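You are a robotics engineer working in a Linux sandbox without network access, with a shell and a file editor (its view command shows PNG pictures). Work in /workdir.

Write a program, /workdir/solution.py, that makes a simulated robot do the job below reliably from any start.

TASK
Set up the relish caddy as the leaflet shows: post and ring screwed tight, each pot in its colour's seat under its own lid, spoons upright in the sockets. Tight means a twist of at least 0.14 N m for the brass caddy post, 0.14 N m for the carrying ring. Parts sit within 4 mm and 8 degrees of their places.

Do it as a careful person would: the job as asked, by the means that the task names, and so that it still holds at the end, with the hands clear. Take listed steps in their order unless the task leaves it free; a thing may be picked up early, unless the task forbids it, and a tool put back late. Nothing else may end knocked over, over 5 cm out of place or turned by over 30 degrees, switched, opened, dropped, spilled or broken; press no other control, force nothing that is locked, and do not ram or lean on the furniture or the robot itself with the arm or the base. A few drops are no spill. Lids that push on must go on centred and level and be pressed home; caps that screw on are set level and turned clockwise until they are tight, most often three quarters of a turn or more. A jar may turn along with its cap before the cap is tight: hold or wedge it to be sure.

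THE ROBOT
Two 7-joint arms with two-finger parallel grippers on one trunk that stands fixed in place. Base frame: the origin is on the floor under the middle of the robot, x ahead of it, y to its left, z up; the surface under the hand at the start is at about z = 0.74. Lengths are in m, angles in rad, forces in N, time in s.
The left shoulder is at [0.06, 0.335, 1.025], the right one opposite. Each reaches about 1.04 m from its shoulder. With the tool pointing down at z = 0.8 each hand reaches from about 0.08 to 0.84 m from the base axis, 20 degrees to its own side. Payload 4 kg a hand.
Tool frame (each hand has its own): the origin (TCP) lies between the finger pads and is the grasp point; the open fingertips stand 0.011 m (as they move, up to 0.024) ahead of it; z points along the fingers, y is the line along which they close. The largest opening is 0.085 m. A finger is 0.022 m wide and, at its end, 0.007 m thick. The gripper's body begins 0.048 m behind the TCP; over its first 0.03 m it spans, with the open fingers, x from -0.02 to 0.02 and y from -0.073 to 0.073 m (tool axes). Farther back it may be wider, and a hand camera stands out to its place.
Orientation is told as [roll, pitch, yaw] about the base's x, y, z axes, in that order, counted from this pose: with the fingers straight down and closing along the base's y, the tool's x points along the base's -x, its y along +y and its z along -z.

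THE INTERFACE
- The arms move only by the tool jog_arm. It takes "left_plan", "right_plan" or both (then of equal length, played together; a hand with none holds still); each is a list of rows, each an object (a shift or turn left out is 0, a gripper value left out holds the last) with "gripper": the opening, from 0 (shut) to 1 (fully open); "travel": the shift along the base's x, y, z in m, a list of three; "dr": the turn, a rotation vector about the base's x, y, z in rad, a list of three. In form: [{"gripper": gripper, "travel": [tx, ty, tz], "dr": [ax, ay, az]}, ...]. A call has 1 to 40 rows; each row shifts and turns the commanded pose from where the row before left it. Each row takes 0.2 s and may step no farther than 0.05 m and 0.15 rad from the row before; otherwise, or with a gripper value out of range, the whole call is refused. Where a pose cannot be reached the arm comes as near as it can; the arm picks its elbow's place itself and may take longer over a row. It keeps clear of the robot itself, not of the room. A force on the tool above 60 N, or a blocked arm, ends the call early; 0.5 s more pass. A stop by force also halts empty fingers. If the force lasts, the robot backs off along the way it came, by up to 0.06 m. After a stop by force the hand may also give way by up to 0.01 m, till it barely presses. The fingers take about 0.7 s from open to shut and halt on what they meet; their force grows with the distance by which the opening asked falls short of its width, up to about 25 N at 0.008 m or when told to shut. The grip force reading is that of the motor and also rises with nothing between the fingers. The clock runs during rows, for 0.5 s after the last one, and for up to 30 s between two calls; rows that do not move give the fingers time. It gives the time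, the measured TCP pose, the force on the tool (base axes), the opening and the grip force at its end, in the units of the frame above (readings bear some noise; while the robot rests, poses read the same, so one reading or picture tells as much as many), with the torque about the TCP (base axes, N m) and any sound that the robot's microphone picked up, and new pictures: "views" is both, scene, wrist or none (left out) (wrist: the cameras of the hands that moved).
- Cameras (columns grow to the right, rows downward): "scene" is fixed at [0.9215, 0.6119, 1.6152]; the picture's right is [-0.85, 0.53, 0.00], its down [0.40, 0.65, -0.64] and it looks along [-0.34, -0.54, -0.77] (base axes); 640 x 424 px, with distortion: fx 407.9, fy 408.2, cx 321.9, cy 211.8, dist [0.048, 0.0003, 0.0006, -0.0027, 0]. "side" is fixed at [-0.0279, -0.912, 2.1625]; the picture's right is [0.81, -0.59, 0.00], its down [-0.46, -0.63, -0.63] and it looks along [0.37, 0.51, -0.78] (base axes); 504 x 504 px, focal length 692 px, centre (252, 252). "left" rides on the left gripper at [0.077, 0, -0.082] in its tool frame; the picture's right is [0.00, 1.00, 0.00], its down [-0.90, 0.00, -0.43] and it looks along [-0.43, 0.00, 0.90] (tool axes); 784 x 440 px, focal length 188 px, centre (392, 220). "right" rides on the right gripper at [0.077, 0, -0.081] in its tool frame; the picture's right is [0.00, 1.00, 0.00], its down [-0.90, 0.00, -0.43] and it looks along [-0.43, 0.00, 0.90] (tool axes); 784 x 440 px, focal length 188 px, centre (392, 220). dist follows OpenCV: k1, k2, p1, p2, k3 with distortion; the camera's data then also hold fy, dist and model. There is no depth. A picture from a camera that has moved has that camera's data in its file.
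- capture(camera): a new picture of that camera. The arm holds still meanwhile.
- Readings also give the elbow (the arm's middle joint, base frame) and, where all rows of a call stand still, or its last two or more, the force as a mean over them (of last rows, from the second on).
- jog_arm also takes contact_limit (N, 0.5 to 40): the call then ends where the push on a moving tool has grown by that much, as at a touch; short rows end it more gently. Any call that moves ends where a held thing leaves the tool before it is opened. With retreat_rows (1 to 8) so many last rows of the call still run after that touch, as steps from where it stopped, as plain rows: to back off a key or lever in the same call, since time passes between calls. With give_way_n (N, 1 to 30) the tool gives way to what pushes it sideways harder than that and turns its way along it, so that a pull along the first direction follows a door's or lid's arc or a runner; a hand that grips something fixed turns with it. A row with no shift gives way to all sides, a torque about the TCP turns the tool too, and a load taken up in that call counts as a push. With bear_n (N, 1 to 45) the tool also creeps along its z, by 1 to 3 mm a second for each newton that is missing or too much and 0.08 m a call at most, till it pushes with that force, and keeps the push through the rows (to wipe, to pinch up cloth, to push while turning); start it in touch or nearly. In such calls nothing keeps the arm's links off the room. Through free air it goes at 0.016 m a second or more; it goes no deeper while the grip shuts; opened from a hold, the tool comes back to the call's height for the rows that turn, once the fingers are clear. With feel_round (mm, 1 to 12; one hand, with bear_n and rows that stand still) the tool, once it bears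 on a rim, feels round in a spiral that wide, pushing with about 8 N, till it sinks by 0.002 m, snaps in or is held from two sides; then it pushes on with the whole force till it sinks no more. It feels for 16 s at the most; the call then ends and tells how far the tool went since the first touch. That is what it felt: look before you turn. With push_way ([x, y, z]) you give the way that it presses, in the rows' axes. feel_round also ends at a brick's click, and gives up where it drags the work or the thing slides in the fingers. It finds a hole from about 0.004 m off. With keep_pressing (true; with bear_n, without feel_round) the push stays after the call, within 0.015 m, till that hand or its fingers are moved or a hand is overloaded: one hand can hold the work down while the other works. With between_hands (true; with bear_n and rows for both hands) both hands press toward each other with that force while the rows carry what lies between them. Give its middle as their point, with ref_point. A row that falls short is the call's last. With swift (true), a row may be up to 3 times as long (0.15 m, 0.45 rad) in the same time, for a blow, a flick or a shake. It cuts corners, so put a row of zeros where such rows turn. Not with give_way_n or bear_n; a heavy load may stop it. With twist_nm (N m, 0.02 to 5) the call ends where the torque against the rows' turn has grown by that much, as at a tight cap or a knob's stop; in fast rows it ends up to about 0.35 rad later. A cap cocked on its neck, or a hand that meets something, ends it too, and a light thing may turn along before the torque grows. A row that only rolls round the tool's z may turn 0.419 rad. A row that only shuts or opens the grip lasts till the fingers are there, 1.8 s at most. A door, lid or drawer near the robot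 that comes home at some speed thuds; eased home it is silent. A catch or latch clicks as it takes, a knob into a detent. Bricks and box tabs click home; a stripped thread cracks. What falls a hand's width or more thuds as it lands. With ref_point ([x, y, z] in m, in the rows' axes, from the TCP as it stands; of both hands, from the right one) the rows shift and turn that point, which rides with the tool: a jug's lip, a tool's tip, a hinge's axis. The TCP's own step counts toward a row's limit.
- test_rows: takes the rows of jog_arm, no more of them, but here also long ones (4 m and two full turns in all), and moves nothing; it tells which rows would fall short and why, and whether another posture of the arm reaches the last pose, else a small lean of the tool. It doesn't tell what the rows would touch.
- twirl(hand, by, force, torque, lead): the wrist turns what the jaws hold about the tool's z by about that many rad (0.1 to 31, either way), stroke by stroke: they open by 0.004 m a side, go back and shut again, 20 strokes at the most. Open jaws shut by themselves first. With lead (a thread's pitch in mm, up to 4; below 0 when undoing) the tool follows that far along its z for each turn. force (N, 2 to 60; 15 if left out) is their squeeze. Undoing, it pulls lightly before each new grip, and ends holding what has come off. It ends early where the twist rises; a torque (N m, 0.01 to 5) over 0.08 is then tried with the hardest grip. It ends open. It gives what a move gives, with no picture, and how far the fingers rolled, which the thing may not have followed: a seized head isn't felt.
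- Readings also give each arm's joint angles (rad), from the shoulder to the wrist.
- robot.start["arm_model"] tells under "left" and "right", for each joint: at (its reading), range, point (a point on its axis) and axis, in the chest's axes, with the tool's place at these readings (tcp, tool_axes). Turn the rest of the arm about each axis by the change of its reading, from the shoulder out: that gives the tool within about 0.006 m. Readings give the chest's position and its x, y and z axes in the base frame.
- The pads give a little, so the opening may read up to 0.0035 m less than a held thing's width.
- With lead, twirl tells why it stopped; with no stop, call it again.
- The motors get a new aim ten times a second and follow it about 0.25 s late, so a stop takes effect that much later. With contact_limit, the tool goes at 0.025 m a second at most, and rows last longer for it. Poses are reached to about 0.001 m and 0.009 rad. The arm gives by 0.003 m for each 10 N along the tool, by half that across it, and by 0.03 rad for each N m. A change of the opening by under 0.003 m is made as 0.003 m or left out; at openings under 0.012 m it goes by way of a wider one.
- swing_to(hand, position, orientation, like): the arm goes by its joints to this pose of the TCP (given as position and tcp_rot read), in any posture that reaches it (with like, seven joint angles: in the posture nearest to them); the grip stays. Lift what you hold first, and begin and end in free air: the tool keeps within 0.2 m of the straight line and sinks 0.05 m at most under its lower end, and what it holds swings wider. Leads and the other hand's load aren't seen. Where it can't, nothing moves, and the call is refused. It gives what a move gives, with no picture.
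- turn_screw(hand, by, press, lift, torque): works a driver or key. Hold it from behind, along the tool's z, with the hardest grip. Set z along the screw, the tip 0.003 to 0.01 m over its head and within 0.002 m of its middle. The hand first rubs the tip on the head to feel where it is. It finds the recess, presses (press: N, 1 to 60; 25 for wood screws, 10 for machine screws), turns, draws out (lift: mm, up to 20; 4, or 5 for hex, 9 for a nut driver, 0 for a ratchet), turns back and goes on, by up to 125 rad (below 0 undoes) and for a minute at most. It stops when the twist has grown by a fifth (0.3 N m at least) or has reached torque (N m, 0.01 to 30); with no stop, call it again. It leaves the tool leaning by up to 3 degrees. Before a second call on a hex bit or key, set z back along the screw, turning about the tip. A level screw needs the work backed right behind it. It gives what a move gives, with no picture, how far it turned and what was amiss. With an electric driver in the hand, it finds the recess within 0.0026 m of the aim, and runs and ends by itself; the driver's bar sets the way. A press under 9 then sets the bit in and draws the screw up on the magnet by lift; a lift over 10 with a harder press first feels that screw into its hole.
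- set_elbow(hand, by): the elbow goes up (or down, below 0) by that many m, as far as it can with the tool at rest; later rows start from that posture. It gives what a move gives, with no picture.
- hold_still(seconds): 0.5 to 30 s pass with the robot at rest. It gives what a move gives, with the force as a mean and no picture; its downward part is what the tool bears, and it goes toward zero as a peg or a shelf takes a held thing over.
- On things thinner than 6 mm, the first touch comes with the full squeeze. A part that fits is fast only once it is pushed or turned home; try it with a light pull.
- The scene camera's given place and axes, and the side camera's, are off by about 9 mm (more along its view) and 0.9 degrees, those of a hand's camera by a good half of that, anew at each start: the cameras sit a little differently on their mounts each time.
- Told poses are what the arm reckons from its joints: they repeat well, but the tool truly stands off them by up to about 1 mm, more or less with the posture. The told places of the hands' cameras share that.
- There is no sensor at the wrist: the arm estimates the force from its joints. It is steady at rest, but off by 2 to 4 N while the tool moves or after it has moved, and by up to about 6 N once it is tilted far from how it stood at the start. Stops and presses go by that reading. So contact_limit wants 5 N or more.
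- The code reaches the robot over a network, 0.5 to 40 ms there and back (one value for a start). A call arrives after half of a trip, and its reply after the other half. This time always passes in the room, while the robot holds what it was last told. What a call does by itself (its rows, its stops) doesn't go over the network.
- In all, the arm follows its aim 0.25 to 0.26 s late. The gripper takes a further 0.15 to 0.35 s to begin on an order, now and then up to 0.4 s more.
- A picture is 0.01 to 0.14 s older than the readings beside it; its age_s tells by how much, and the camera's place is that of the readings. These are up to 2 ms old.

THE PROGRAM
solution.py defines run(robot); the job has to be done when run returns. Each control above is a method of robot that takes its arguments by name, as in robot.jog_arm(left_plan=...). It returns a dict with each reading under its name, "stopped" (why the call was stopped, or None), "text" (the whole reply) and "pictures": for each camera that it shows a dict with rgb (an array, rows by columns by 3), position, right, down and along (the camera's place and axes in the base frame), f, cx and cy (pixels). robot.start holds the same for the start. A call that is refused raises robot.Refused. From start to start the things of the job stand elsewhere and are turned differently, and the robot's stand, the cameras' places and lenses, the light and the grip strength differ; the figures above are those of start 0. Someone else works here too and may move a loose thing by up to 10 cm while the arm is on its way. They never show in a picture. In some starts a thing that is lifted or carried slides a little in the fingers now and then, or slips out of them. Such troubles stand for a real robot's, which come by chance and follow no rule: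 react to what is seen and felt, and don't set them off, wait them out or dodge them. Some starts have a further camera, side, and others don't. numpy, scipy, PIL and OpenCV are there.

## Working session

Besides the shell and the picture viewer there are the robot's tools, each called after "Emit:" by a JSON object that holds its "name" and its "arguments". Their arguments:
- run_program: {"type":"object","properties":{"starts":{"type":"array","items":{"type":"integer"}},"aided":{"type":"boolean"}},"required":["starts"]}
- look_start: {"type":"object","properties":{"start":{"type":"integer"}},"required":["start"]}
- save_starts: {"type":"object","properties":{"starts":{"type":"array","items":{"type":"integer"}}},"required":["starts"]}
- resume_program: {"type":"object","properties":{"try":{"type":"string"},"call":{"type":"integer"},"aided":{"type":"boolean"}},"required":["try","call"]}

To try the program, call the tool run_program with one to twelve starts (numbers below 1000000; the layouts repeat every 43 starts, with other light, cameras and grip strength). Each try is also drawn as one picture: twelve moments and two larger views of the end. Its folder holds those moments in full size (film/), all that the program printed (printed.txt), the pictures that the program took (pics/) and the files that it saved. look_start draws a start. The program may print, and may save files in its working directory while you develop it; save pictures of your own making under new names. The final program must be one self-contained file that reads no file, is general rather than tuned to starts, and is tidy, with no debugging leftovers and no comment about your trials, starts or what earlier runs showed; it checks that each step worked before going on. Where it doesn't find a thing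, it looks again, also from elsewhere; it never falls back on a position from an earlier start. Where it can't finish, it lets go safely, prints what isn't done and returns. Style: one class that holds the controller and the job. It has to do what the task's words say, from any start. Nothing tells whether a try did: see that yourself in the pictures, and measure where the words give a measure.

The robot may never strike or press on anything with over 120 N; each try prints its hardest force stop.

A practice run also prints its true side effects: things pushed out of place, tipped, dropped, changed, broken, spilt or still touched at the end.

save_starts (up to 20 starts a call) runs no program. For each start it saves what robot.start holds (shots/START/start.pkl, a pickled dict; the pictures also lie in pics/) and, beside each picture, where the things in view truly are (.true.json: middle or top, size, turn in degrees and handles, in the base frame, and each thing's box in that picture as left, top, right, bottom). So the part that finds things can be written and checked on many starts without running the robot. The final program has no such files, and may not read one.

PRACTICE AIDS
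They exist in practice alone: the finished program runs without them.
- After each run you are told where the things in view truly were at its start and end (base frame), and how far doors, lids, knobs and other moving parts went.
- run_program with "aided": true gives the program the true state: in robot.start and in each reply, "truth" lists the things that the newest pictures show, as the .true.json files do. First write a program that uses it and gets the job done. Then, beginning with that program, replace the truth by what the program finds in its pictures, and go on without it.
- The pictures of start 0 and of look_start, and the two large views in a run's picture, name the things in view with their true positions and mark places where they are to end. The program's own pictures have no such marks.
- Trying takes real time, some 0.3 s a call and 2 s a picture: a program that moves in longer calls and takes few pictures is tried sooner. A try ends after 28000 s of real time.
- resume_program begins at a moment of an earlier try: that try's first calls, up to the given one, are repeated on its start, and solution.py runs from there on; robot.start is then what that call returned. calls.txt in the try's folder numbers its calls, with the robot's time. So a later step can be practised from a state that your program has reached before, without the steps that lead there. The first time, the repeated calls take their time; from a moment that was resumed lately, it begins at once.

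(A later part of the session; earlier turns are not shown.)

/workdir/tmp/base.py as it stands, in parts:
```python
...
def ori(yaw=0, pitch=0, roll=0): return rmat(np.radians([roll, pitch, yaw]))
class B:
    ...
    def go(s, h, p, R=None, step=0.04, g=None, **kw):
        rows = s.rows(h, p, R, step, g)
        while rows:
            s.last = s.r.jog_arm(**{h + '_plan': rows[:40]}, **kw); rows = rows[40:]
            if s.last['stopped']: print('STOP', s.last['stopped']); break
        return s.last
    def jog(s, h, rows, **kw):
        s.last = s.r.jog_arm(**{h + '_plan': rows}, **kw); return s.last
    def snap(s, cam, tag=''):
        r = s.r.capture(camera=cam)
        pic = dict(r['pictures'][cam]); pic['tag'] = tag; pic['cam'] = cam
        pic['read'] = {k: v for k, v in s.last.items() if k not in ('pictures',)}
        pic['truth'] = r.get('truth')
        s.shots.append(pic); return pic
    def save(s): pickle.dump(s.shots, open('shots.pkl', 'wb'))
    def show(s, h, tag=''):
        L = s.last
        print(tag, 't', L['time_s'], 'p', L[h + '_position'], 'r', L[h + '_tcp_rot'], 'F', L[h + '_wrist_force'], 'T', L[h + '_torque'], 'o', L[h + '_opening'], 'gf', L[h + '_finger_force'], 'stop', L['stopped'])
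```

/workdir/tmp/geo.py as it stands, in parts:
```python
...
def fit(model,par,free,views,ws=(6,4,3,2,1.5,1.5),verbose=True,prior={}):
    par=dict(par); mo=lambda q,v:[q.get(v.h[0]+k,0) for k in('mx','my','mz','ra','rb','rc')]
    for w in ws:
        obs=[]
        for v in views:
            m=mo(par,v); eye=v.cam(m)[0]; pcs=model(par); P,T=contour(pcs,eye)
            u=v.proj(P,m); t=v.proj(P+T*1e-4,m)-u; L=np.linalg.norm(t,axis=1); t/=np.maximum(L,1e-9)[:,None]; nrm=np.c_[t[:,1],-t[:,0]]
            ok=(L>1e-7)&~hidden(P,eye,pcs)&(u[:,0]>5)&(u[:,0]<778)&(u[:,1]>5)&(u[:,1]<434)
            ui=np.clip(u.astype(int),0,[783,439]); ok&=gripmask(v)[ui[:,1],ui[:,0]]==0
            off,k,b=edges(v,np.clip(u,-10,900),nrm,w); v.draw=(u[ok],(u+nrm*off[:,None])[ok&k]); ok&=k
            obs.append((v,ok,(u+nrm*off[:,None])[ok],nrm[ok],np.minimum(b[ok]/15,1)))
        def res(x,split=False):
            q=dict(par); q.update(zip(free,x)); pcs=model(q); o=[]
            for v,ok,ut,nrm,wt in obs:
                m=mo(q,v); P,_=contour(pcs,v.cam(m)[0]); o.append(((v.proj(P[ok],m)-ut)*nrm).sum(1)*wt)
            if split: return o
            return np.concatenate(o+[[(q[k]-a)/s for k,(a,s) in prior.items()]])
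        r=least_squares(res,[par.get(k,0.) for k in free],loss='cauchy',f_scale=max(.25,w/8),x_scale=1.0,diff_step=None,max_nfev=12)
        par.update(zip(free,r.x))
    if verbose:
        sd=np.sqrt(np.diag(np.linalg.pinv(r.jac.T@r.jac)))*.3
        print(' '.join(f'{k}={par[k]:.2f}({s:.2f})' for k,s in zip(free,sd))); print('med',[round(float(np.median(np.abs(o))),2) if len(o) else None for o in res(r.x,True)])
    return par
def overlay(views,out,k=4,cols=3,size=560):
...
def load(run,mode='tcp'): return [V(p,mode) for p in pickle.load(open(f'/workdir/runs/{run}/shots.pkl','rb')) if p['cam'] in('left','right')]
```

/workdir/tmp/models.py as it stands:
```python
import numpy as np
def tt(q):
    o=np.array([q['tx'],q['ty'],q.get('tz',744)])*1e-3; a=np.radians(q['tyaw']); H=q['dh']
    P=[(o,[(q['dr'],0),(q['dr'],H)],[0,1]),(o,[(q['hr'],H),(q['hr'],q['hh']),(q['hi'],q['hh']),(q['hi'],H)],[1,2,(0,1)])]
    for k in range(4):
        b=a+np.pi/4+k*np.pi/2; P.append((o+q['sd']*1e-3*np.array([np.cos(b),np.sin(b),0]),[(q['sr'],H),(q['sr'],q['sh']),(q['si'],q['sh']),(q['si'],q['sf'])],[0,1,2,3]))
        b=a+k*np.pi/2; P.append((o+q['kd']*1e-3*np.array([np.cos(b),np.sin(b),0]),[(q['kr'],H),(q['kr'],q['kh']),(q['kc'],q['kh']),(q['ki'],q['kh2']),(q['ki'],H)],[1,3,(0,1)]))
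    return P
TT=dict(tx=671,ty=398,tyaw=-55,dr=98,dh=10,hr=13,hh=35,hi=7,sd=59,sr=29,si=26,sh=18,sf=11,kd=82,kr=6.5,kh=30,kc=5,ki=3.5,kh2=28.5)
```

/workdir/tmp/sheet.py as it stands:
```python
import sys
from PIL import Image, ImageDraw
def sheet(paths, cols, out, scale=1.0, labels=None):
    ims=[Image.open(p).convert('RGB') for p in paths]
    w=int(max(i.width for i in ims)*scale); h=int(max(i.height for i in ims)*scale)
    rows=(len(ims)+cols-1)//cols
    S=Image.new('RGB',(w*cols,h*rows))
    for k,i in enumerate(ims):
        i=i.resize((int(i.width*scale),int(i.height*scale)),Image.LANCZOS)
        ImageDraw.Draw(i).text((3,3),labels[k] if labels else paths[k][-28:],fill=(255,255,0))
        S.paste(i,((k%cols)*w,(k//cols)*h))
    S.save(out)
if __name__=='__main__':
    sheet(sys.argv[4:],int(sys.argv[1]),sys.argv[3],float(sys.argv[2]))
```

View /workdir/tmp/a.png

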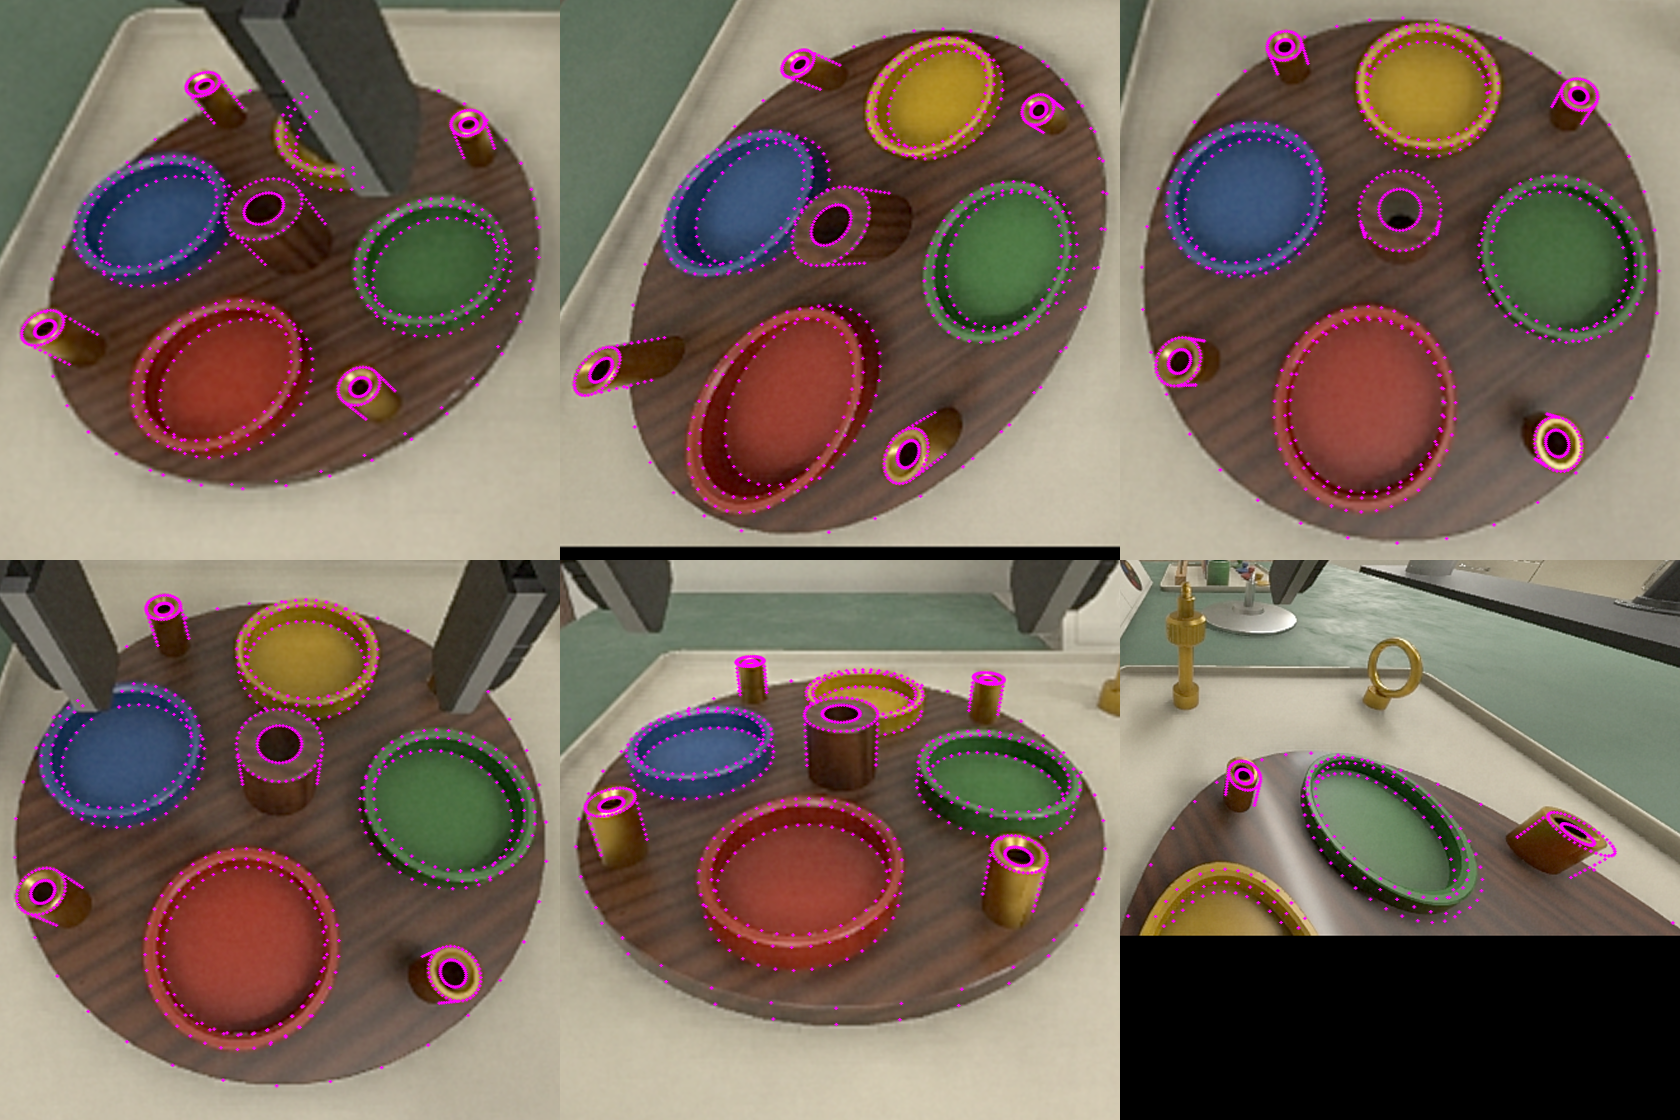

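```bash
cd /workdir/tmp; cat >> models.py <<'E'
TT.update(dh=8,hr=14,hh=35,hi=7.2,sd=60,sr=29.5,si=26,sh=17,sf=8.2,kd=84,kr=7,kh=29,ki=3.5,kh2=28)
def foot(q):
    o=np.array([q['fx'],q['fy'],q.get('fz',740)])*1e-3
    return [(o,[(70,0),(70,q['f1']),(q['fr2'],q['f2']),(q['fr3'],q['f3']),(q['fr4'],q['f3']),(q['fr4'],q['f4']),(q['fr5'],q['f4']),(q['fr5'],q['f5']),(q['fr6'],q['f6'])],[0,1,2,3,4,5,(4,5),(6,7),8])]
FT=dict(fx=654,fy=47,f1=3,fr2=23,f2=12,fr3=22,f3=19,fr4=6,f4=57,fr5=3,f5=65,fr6=2,f6=67)
def post(q):
    o=np.array([q['px'],q['py'],q.get('pz',744)])*1e-3
    return [(o,[(q['pr0'],0),(q['pr0'],q['p1']),(q['pr1'],q['p1']),(q['pr1'],q['p2']),(q['pr2'],q['p2']),(q['pr2'],q['p3']),(q['pr2']-2,q['p3']+2),(q['pr3'],q['p3']+2),(q['pr3'],q['p4']),(q['pr4'],q['p4']),(q['pr4'],q['p5']-2),(2,q['p5'])],[0,1,(0,1),(2,3),4,(4,5),5,6,(7,8),8,(9,10),11])]
PT=dict(px=745,py=247,pr0=10,p1=12,pr1=5.5,p2=55,pr2=13,p3=69,pr3=5.5,p4=84,pr4=3,p5=94)
def pots(q):
    return [(np.array([q['ox']+q.get('ok',0)*k,q['oy']+76*k,q.get('oz',744)])*1e-3,[(q['or0'],0),(q['or1'],q['oh']),(q['ori'],q['oh']),(q['ori'],q['of'])],[0,1,2,(0,1)]) for k in range(4)]
OT=dict(ox=680,oy=-374,or0=25,or1=25,oh=55,ori=20,of=40)
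def lids(q):
    return [(np.array([q['lx']+q.get('ok',0)*k,q['ly']+76*k,q.get('oz',744)])*1e-3,[(q['lr0'],0),(q['lr0'],q['l1']),(q['lr1'],q['l1']),(q['lr1'],q['l2']),(q['lr2'],q['l3']),(q['lr2'],q['l4']),(q['lr3'],q['l4']+1),(q['lr3'],q['l5']),(q['lr3']-2,q['l5']+2)],[2,3,(6,7),8]) for k in range(4)]
LT=dict(lx=590,ly=-374,lr0=19,l1=6,lr1=25,l2=9,lr2=6,l3=15,l4=19,lr3=8,l5=28)
E
cat > f3.py <<'E'
from geo import *; from models import *
import geo
W=load('004_start0')
M=['lmx','lmy','lmz','lra','lrb','lrc']; MR=['r'+k[1:] for k in M]
p=dict(TT,tx=671.6,ty=399.7,tyaw=-55.4,lmx=2.4,lmy=-.4,lmz=-2.1,lra=-.06,lrb=.46,lrc=-.28)
p=fit(tt,p,['tx','ty','tyaw']+M,[W[i] for i in(6,7,8,9,10)],ws=(2,1.5,1.5))
p.update(FT); vs=[W[i] for i in(0,1,2,5,6,7)]
p=fit(foot,p,['fx','fy'],vs,ws=(6,4)); p=fit(foot,p,list(FT),vs,ws=(4,3,3,2,2)); overlay(vs,'a.png')
p.update(PT); vs=[W[i] for i in(1,2,5,7,10,11)]
p=fit(post,p,['px','py'],vs,ws=(6,4)); p=fit(post,p,list(PT),vs,ws=(3,3,2,2)); overlay(vs,'b.png')
pickle.dump(p,open('p.pkl','wb'))
E
time python3 f3.py; python3 sheet.py 1 0.75 c.png a.png b.png
```

```text
tx=670.91(0.10) ty=357.57(7.82) tyaw=-55.41(0.02) lmx=3.15(0.10) lmy=-42.46(7.83) lmz=-1.29(0.04) lra=-0.07(0.01) lrb=0.45(0.01) lrc=-0.25(0.01)
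med [0.25, 0.28, 0.28, 0.29, 0.29]
fx=653.01(0.06) fy=48.12(0.07)
med [0.87, 1.16, 1.26, 0.96, 0.67, 0.62]
fx=651.86(0.09) fy=50.04(0.09) f1=3.22(0.37) fr2=885150.96(24848.21) f2=-23354837.90(941.82) fr3=-410151423.83(0.00) f3=-175207431.22(nan) fr4=3.53(0.10) f4=58.70(0.11) fr5=51.36(0.00) f5=-115975.83(0.00) fr6=3.58(0.14) f6=68.44(0.15)
med [0.33, 0.58, 0.19, 0.42, 0.35, 0.36]
px=747.21(0.07) py=246.51(0.09)
med [0.77, 1.07, 0.59, 0.47, 1.16, 0.74]
px=748.65(0.08) py=245.67(0.09) pr0=12.79(0.14) p1=11.32(0.23) pr1=6.55(0.18) p2=56.59(0.12) pr2=12.85(0.10) p3=67.05(0.14) pr3=6.01(0.12) p4=82.13(0.19) pr4=2.60(0.17) p5=93.35(0.17)
med [0.39, 0.44, 0.16, 0.22, 0.37, 0.32]/workdir/tmp/geo.py:32: RuntimeWarning: invalid value encountered in cast
  cv2.fillPoly(G,[np.round((pr*4+[0,20])*16).astype(np.int32)],1,shift=4)
/workdir/tmp/geo.py:91: RuntimeWarning: invalid value encountered in sqrt
  sd=np.sqrt(np.diag(np.linalg.pinv(r.jac.T@r.jac)))*.3

real	0m8.566s
user	0m9.941s
sys	0m0.119s
```

View /workdir/tmp/c.png

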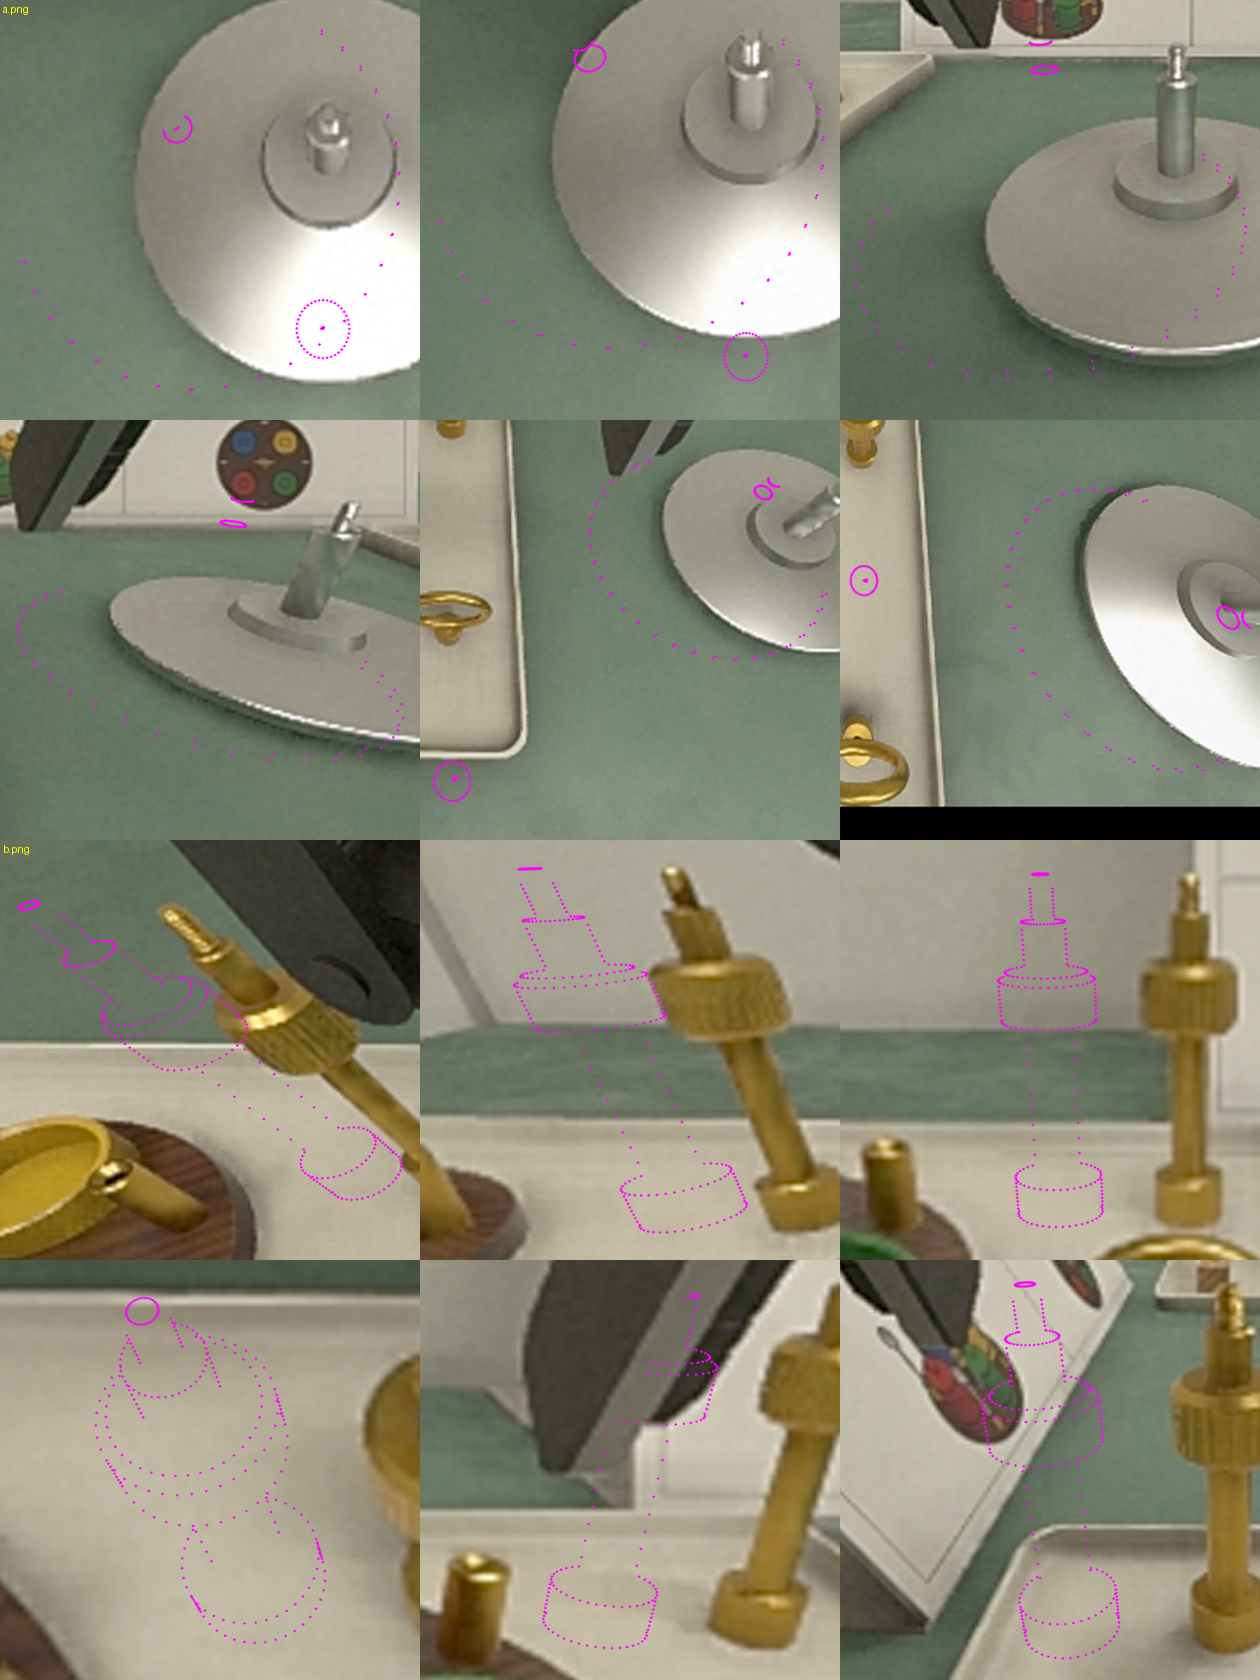

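```bash
cd /workdir/tmp; sed -i 's/    par=dict(par); mo=lambda/    prior={**{k:(par.get(k,0.),3.) for k in free},**prior}\n    par=dict(par); mo=lambda/' geo.py
cat > f3.py <<'E'
from geo import *; from models import *
import geo
W=load('004_start0')
M=['lmx','lmy','lmz','lra','lrb','lrc']; MR=['r'+k[1:] for k in M]
p=dict(TT,tx=671.6,ty=398,tyaw=-55.4,lmx=2.4,lmy=-2,lmz=-2.1,lra=-.06,lrb=.46,lrc=-.28)
p=fit(tt,p,['tx','tyaw']+M,[W[i] for i in(6,7,8,9,10)],ws=(2,1.5,1.5))
p.update(FT); vs=[W[i] for i in(1,2,5)]
p=fit(foot,p,['fx','fy'],vs,ws=(6,4)); p=fit(foot,p,list(FT),vs,ws=(4,3,3,2,2)); overlay(vs,'a.png')
p.update(PT); vs=[W[i] for i in(1,2,11)]
p=fit(post,p,['px','py'],vs,ws=(6,4)); p=fit(post,p,list(PT),vs,ws=(3,3,2,2)); overlay(vs,'b.png')
p.update(OT);p.update(LT); vs=W[12:17]
both=lambda q:pots(q)+lids(q)
p=fit(both,p,MR,vs,ws=(10,8,6,4,3)); p=fit(both,p,MR+['ox','lx','or0','or1','ori','l1','l2','lr2','l4','lr3','l5'],vs,ws=(3,3,2,2)); overlay([vs[1],vs[3]],'d.png',cols=2,size=840)
pickle.dump(p,open('p.pkl','wb'))
E
time python3 f3.py; python3 - <<'E'
import cv2,numpy as np
d=cv2.imread('d.png')
cv2.imwrite('c.png',np.vstack([cv2.imread('a.png'),cv2.imread('b.png'),d[250:590]]))
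E
```

```text
tx=670.64(0.08) tyaw=-55.40(0.01) lmx=3.41(0.08) lmy=-1.96(0.05) lmz=-1.33(0.04) lra=-0.08(0.01) lrb=0.42(0.01) lrc=-0.28(0.01)
med [0.25, 0.27, 0.28, 0.29, 0.32]
fx=654.17(0.05) fy=47.06(0.04)
med [0.59, 0.9, 0.87]
fx=653.91(0.07) fy=47.00(0.03) f1=7.15(0.10) fr2=23.89(0.09) f2=13.51(0.14) fr3=22.04(0.07) f3=19.74(0.08) fr4=6.93(0.05) f4=55.30(0.13) fr5=2.02(0.06) f5=65.00(0.90) fr6=1.81(0.06) f6=66.37(0.07)
med [0.24, 0.2, 0.34]
px=744.98(0.04) py=247.86(0.05)
med [0.78, 0.53, 0.67]
px=745.08(0.04) py=248.15(0.06) pr0=10.12(0.05) p1=14.09(0.10) pr1=5.23(0.08) p2=54.91(0.10) pr2=13.27(0.06) p3=68.60(0.08) pr3=5.10(0.06) p4=84.74(0.06) pr4=2.23(0.09) p5=92.79(0.04)
med [0.22, 0.27, 0.42]
rmx=2.15(0.06) rmy=-0.07(0.08) rmz=-4.71(0.04) rra=-0.65(0.02) rrb=0.62(0.02) rrc=0.19(0.01)
med [0.55, 0.64, 0.72, 0.74, 1.05]
rmx=-0.22(0.11) rmy=-0.17(0.06) rmz=-5.45(0.04) rra=0.05(0.02) rrb=0.59(0.01) rrc=0.27(0.01) ox=679.42(0.09) lx=589.33(0.09) or0=23.85(0.04) or1=23.13(0.02) ori=18.77(0.02) l1=6.46(0.07) l2=9.54(0.06) lr2=6.00(0.90) l4=19.00(0.90) lr3=8.71(0.03) l5=27.76(0.06)
med [0.29, 0.33, 0.27, 0.32, 0.23]
real	0m10.298s
user	0m17.952s
sys	0m0.152s
```

View /workdir/tmp/c.png

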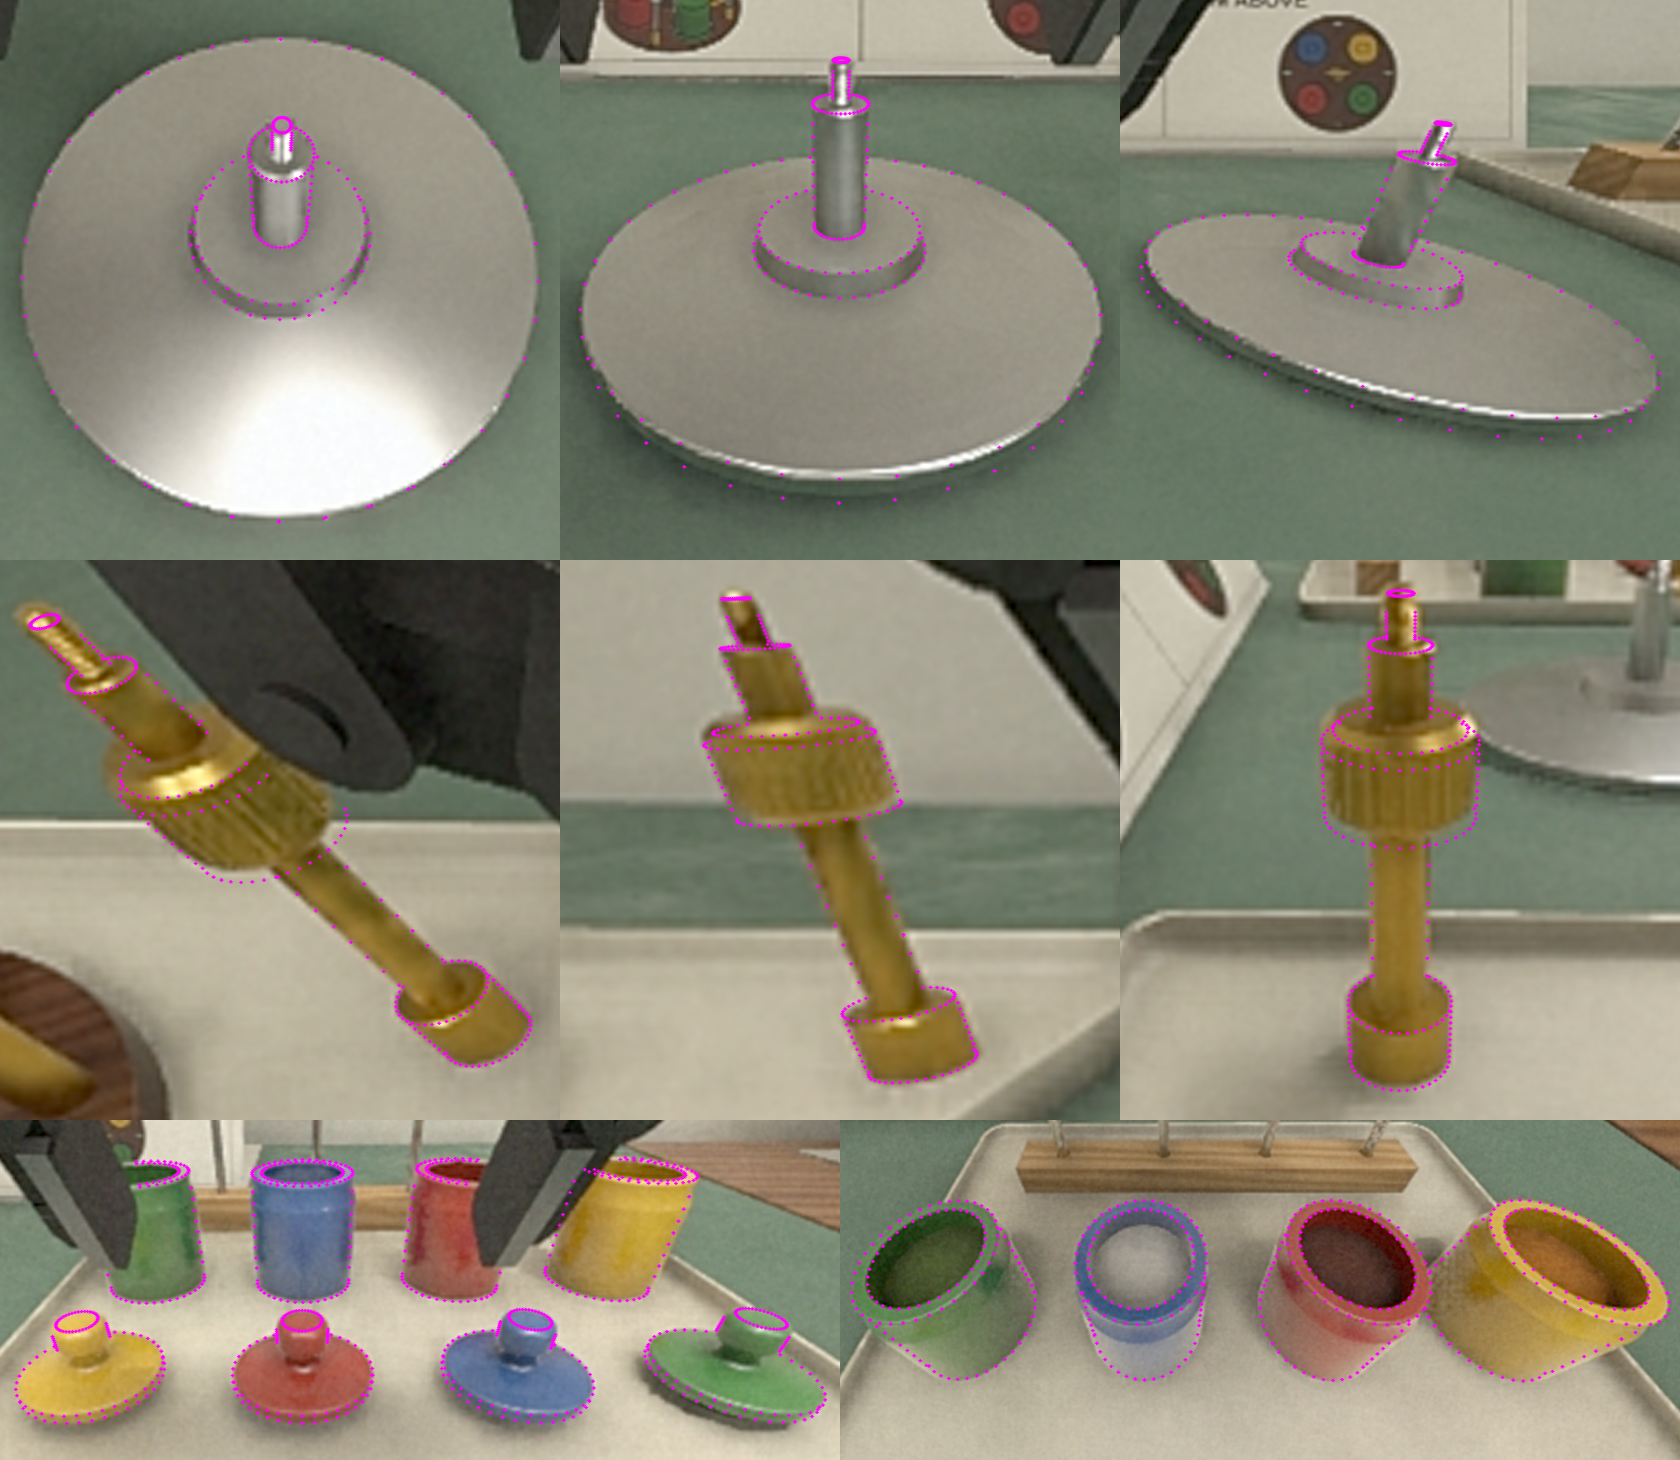

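```bash
cd /workdir
cat tmp/base.py > solution.py; cat >> solution.py <<'E'
def run(robot):
    b = B(robot); L='left'
    def tr(n):
        r=robot.capture(camera='side'); 
        for t in r['truth']:
            if any(k in t['name'] for k in n): print('   ',t['name'],t['centre'],t['yaw'],t['tilt'],t['foot_top_z'])
    def txt(): print('   |',' | '.join(l for l in b.last['text'].split('\n') if not l.startswith(('left_','right_','chest','time_s'))))
    Y=ori(-55)
    b.go(L,[0.671,0.398,0.86],Y,g=0.55); b.go(L,[0.671,0.398,0.779],Y,step=0.015); b.show(L,'at hub'); b.snap(L,'hub open')
    b.jog(L,[{'gripper':0}]); b.show(L,'shut'); txt()
    b.go(L,[0.671,0.398,0.89],Y,step=0.015); b.show(L,'lift'); b.snap(L,'tt held')
    b.last=robot.hold_still(seconds=0.5); b.show(L,'still')
    b.go(L,[0.654,0.047,0.89],Y,step=0.03); b.go(L,[0.654,0.047,0.848],Y,step=0.015); b.show(L,'over');tr(['foot','turn'])
    b.go(L,[0.654,0.047,0.785],Y,step=0.005,contact_limit=8); b.show(L,'down'); txt(); tr(['foot','turn']); b.snap(L,'tt on')
    b.jog(L,[{'gripper':0.55}]); b.show(L,'open'); txt()
    b.go(L,[0.654,0.047,0.90],Y,step=0.02);tr(['foot','turn']); b.snap(L,'tt on')
    Y=ori(0)
    b.go(L,[0.745,0.247,0.88],Y); b.go(L,[0.745,0.247,0.818],Y,step=0.015); b.show(L,'at post'); b.snap(L,'post open')
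    b.jog(L,[{'gripper':0}]); b.show(L,'shut'); txt()
    b.go(L,[0.745,0.247,0.90],Y,step=0.015); b.show(L,'lift'); b.snap(L,'post held')
    b.go(L,[0.654,0.047,0.90],Y,step=0.03); b.go(L,[0.654,0.047,0.886],Y,step=0.01); b.show(L,'over');tr(['foot','post']); b.snap(L,'post over')
    b.go(L,[0.654,0.047,0.865],Y,step=0.003,contact_limit=6); b.show(L,'down'); txt(); tr(['foot','post']); b.snap(L,'post on')
    for k in range(3):
        b.last=robot.twirl(hand=L,by=6.0,force=15,torque=0.2,lead=1.0); b.show(L,'twirl'); txt(); tr(['foot','post','turn'])
    b.snap(L,'post end')
    b.go(L,[0.654,0.047,0.95],None,step=0.02)
    b.save()
E
```

```text
(no output)
```

Emit:
{"name": "run_program", "arguments": {"starts": [0], "aided": true}}

```text
start 0: the program ran to its end; ended at 123 s after 38 calls; force stops 0; side effects: none; picture: runs/005_start0/film.png
truly, at the start (base frame, m): caddy foot middle [0.654, 0.047, 0.773], turned -12.0 degrees; caddy turntable middle [0.671, 0.398, 0.761], turned -55.0 degrees; red relish pot middle [0.68, -0.298, 0.771], turned -90.0 degrees; red pot lid middle [0.59, -0.222, 0.759], turned -90.0 degrees; green relish pot middle [0.68, -0.146, 0.771], turned -90.0 degrees; green pot lid middle [0.59, -0.374, 0.759], turned -90.0 degrees; yellow relish pot middle [0.68, -0.374, 0.771], turned -90.0 degrees; yellow pot lid middle [0.59, -0.146, 0.759], turned -90.0 degrees; blue relish pot middle [0.68, -0.222, 0.771], turned -90.0 degrees; blue pot lid middle [0.59, -0.298, 0.759], turned -90.0 degrees; relish spoon middle [0.762, -0.17, 0.793], turned -90.0 degrees; relish spoon middle [0.762, -0.23, 0.793], turned -90.0 degrees; relish spoon middle [0.762, -0.29, 0.793], turned -90.0 degrees; relish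 spoon middle [0.762, -0.35, 0.793], turned -90.0 degrees; brass caddy post middle [0.745, 0.247, 0.791], turned -90.0 degrees; carrying ring middle [0.595, 0.248, 0.771], turned -90.0 degrees
truly, at the end (base frame, m): caddy foot middle [0.656, 0.036, 0.773], turned -26.0 degrees; caddy turntable middle [0.671, 0.398, 0.761], turned -55.0 degrees; red relish pot middle [0.68, -0.298, 0.771], turned -90.0 degrees; red pot lid middle [0.59, -0.222, 0.759], turned -90.0 degrees; green relish pot middle [0.68, -0.146, 0.771], turned -90.0 degrees; green pot lid middle [0.59, -0.374, 0.759], turned -90.0 degrees; yellow relish pot middle [0.68, -0.374, 0.771], turned -90.0 degrees; yellow pot lid middle [0.59, -0.146, 0.759], turned -90.0 degrees; blue relish pot middle [0.68, -0.222, 0.771], turned -90.0 degrees; blue pot lid middle [0.59, -0.298, 0.759], turned -90.0 degrees; relish spoon middle [0.762, -0.17, 0.793], turned -90.0 degrees; relish spoon middle [0.762, -0.23, 0.793], turned -90.0 degrees; relish spoon middle [0.762, -0.29, 0.793], turned -90.0 degrees; relish spoon middle [0.762, -0.35, 0.793], turned -90.0 degrees; brass caddy post middle [0.656, 0.036, 0.844], turned -53.0 degrees; carrying ring middle [0.595, 0.248, 0.771], turned -90.0 degrees
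 0.0 stop None
shut t 18.8 p [0.7454, 0.2478, 0.8175] r [0.002, -0.007, 0.0] F [0.4, -0.9, 0.1] T [0.11, -0.04, -0.22] o 0.0257 gf 24.9 stop None
   | left joints allow a turn about the tool's z of: [0.349, -5.585]
lift t 20.6 p [0.7448, 0.2465, 0.9008] r [0.006, 0.002, 0.0] F [1.5, -0.5, -0.4] T [0.07, 0.21, -0.18] o 0.0257 gf 24.7 stop None
over t 23.6 p [0.6547, 0.047, 0.8848] r [0.0, 0.004, -0.001] F [-0.2, -1.2, -0.8] T [-0.05, -0.02, -0.12] o 0.0257 gf 24.7 stop None
    caddy foot [0.654, 0.047, 0.773] -12.0 0 [0.74, 0.807]
    brass caddy post [0.654, 0.047, 0.858] -90.0 1 [0.811, 0.906]
STOP stopped in row 7 (left hand): the force on the tool changed by as much as was asked; the commanded pose now lies on the row's line, as far along as the tool got
down t 25.5 p [0.6542, 0.047, 0.8738] r [0.0, 0.004, -0.001] F [-1.0, -1.1, 1.9] T [0.2, -0.31, -0.2] o 0.0257 gf 24.8 stop stopped in row 7 (left hand): the force on the tool changed by as much as was asked; the commanded pose now lies on the row's line, as far along as the tool got
   | left joints allow a turn about the tool's z of: [0.698, -5.236] | stopped in row 7 (left hand): the force on the tool changed by as much as was asked; the commanded pose now lies on the row's line, as far along as the tool got
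    caddy foot [0.654, 0.047, 0.773] -12.0 0 [0.74, 0.807]
    brass caddy post [0.654, 0.047, 0.847] -90.0 0 [0.8, 0.894]
twirl t 57.4 p [0.6584, 0.0369, 0.8504] r [0.003, -0.002, 0.279] F [-0.3, -1.9, 0.5] T [0.27, -0.02, -0.07] o 0.0391 gf 0.2 stop None
   | fingers rolled: 6.004 | strokes: 3
    caddy foot [0.656, 0.036, 0.773] -26.0 0 [0.74, 0.807]
    caddy turntable [0.671, 0.398, 0.761] -55.0 0 [0.744, 0.779]
    brass caddy post [0.656, 0.036, 0.846] -86.0 0 [0.799, 0.893]
twirl t 89.5 p [0.6567, 0.0357, 0.8498] r [-0.002, -0.005, 0.567] F [-1.3, -2.0, 1.6] T [0.2, -0.2, -0.15] o 0.0384 gf 0.0 stop None
   | fingers rolled: 6.004 | strokes: 3
    caddy foot [0.656, 0.036, 0.773] -26.0 0 [0.74, 0.807]
    caddy turntable [0.671, 0.398, 0.761] -55.0 0 [0.744, 0.779]
    brass caddy post [0.656, 0.036, 0.845] -69.0 0 [0.798, 0.892]
twirl t 121.3 p [0.6564, 0.0353, 0.8489] r [-0.009, -0.002, 0.85] F [-0.8, -0.5, 1.0] T [0.15, 0.09, -0.23] o 0.0379 gf 0.0 stop None
   | fingers rolled: 6.004 | strokes: 3
    caddy foot [0.656, 0.036, 0.773] -26.0 0 [0.74, 0.807]
    caddy turntable [0.671, 0.398, 0.761] -55.0 0 [0.744, 0.779]
    brass caddy post [0.656, 0.036, 0.844] -53.0 0 [0.797, 0.891]
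```

```bash
cd /workdir; head -24 runs/005_start0/printed.txt | cut -c1-330; ls runs/005_start0/pics/*left.png; python3 tmp/sheet.py 2 1 tmp/a.png $(ls runs/005_start0/pics/*left.png | sed -n '2p;3p;7p;9p')
```

```text
at hub t 3.5 p [0.6315, 0.3256, 0.8988] r [0.002, 0.002, -0.7] F [-1.1, -0.8, 2.3] T [0.13, -0.08, -0.24] o 0.0473 gf 0.1 stop None
shut t 5.0 p [0.6314, 0.3259, 0.8987] r [0.0, 0.0, -0.698] F [-1.3, -1.9, 2.5] T [0.38, -0.1, -0.25] o 0.0 gf 19.6 stop None
   | left joints allow a turn about the tool's z of: [0.0, -6.109]
lift t 5.7 p [0.6314, 0.3259, 0.8987] r [0.0, 0.0, -0.698] F [-1.3, -2.1, 2.5] T [0.4, -0.08, -0.24] o 0.0 gf 19.3 stop None
still t 6.7 p [0.6314, 0.3259, 0.8987] r [0.0, 0.0, -0.698] F [-1.2, -1.9, 2.3] T [0.38, -0.06, -0.24] o 0.0 gf 19.8 stop None
over t 9.7 p [0.6459, 0.1436, 0.8864] r [0.0, 0.0, -0.861] F [-1.1, -0.2, 2.2] T [-0.29, -0.06, -0.25] o 0.0 gf 19.3 stop None
    caddy foot [0.654, 0.047, 0.773] -12.0 0 [0.74, 0.807]
    caddy turntable [0.671, 0.398, 0.761] -55.0 0 [0.744, 0.779]
down t 11.8 p [0.6481, 0.1229, 0.8608] r [-0.002, 0.001, -0.871] F [-0.6, -0.7, 2.3] T [-0.01, -0.15, -0.1] o 0.0 gf 19.1 stop None
   | left hand out of reach, approached as far as the arm can: row 8 (row 8: joint 7 at its end (1 is at the shoulder); short by 0.006 m and 0.017 rad) | left joints allow a turn about the tool's z of: [0.0, -6.109]
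    caddy foot [0.654, 0.047, 0.773] -12.0 0 [0.74, 0.807]
    caddy turntable [0.671, 0.398, 0.761] -55.0 0 [0.744, 0.779]
open t 13.3 p [0.6482, 0.1229, 0.8611] r [-0.002, 0.001, -0.871] F [-0.6, -0.9, 2.2] T [0.04, -0.15, -0.09] o 0.0463 gf 0.2 stop None
   | left joints allow a turn about the tool's z of: [0.0, -6.109]
    caddy foot [0.654, 0.047, 0.773] -12.0 0 [0.74, 0.807]
    caddy turntable [0.671, 0.398, 0.761] -55.0 0 [0.744, 0.779]
at post t 17.4 p [0.7454, 0.2475, 0.8177] r [0.002, -0.007, -0.002] F [-0.3, -1.2, 1.1] T [0.1, -0.06, -0.13] o 0.0463 gf 0.0 stop None
shut t 18.8 p [0.7454, 0.2478, 0.8175] r [0.002, -0.007, 0.0] F [0.4, -0.9, 0.1] T [0.11, -0.04, -0.22] o 0.0257 gf 24.9 stop None
   | left joints allow a turn about the tool's z of: [0.349, -5.585]
lift t 20.6 p [0.7448, 0.2465, 0.9008] r [0.006, 0.002, 0.0] F [1.5, -0.5, -0.4] T [0.07, 0.21, -0.18] o 0.0257 gf 24.7 stop None
over t 23.6 p [0.6547, 0.047, 0.8848] r [0.0, 0.004, -0.001] F [-0.2, -1.2, -0.8] T [-0.05, -0.02, -0.12] o 0.0257 gf 24.7 stop None
    caddy foot [0.654, 0.047, 0.773] -12.0 0 [0.74, 0.807]
    brass caddy post [0.654, 0.047, 0.858] -90.0 1 [0.811, 0.906]
STOP stopped in row 7 (left hand): the force on the tool changed by as much as was asked; the commanded pose now lies on the row's line, as far along as the tool got
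runs/005_start0/pics/000_left.png
runs/005_start0/pics/003_left.png
runs/005_start0/pics/007_left.png
runs/005_start0/pics/015_left.png
runs/005_start0/pics/019_left.png
runs/005_start0/pics/023_left.png
runs/005_start0/pics/026_left.png
runs/005_start0/pics/031_left.png
runs/005_start0/pics/034_left.png
runs/005_start0/pics/044_left.png
```

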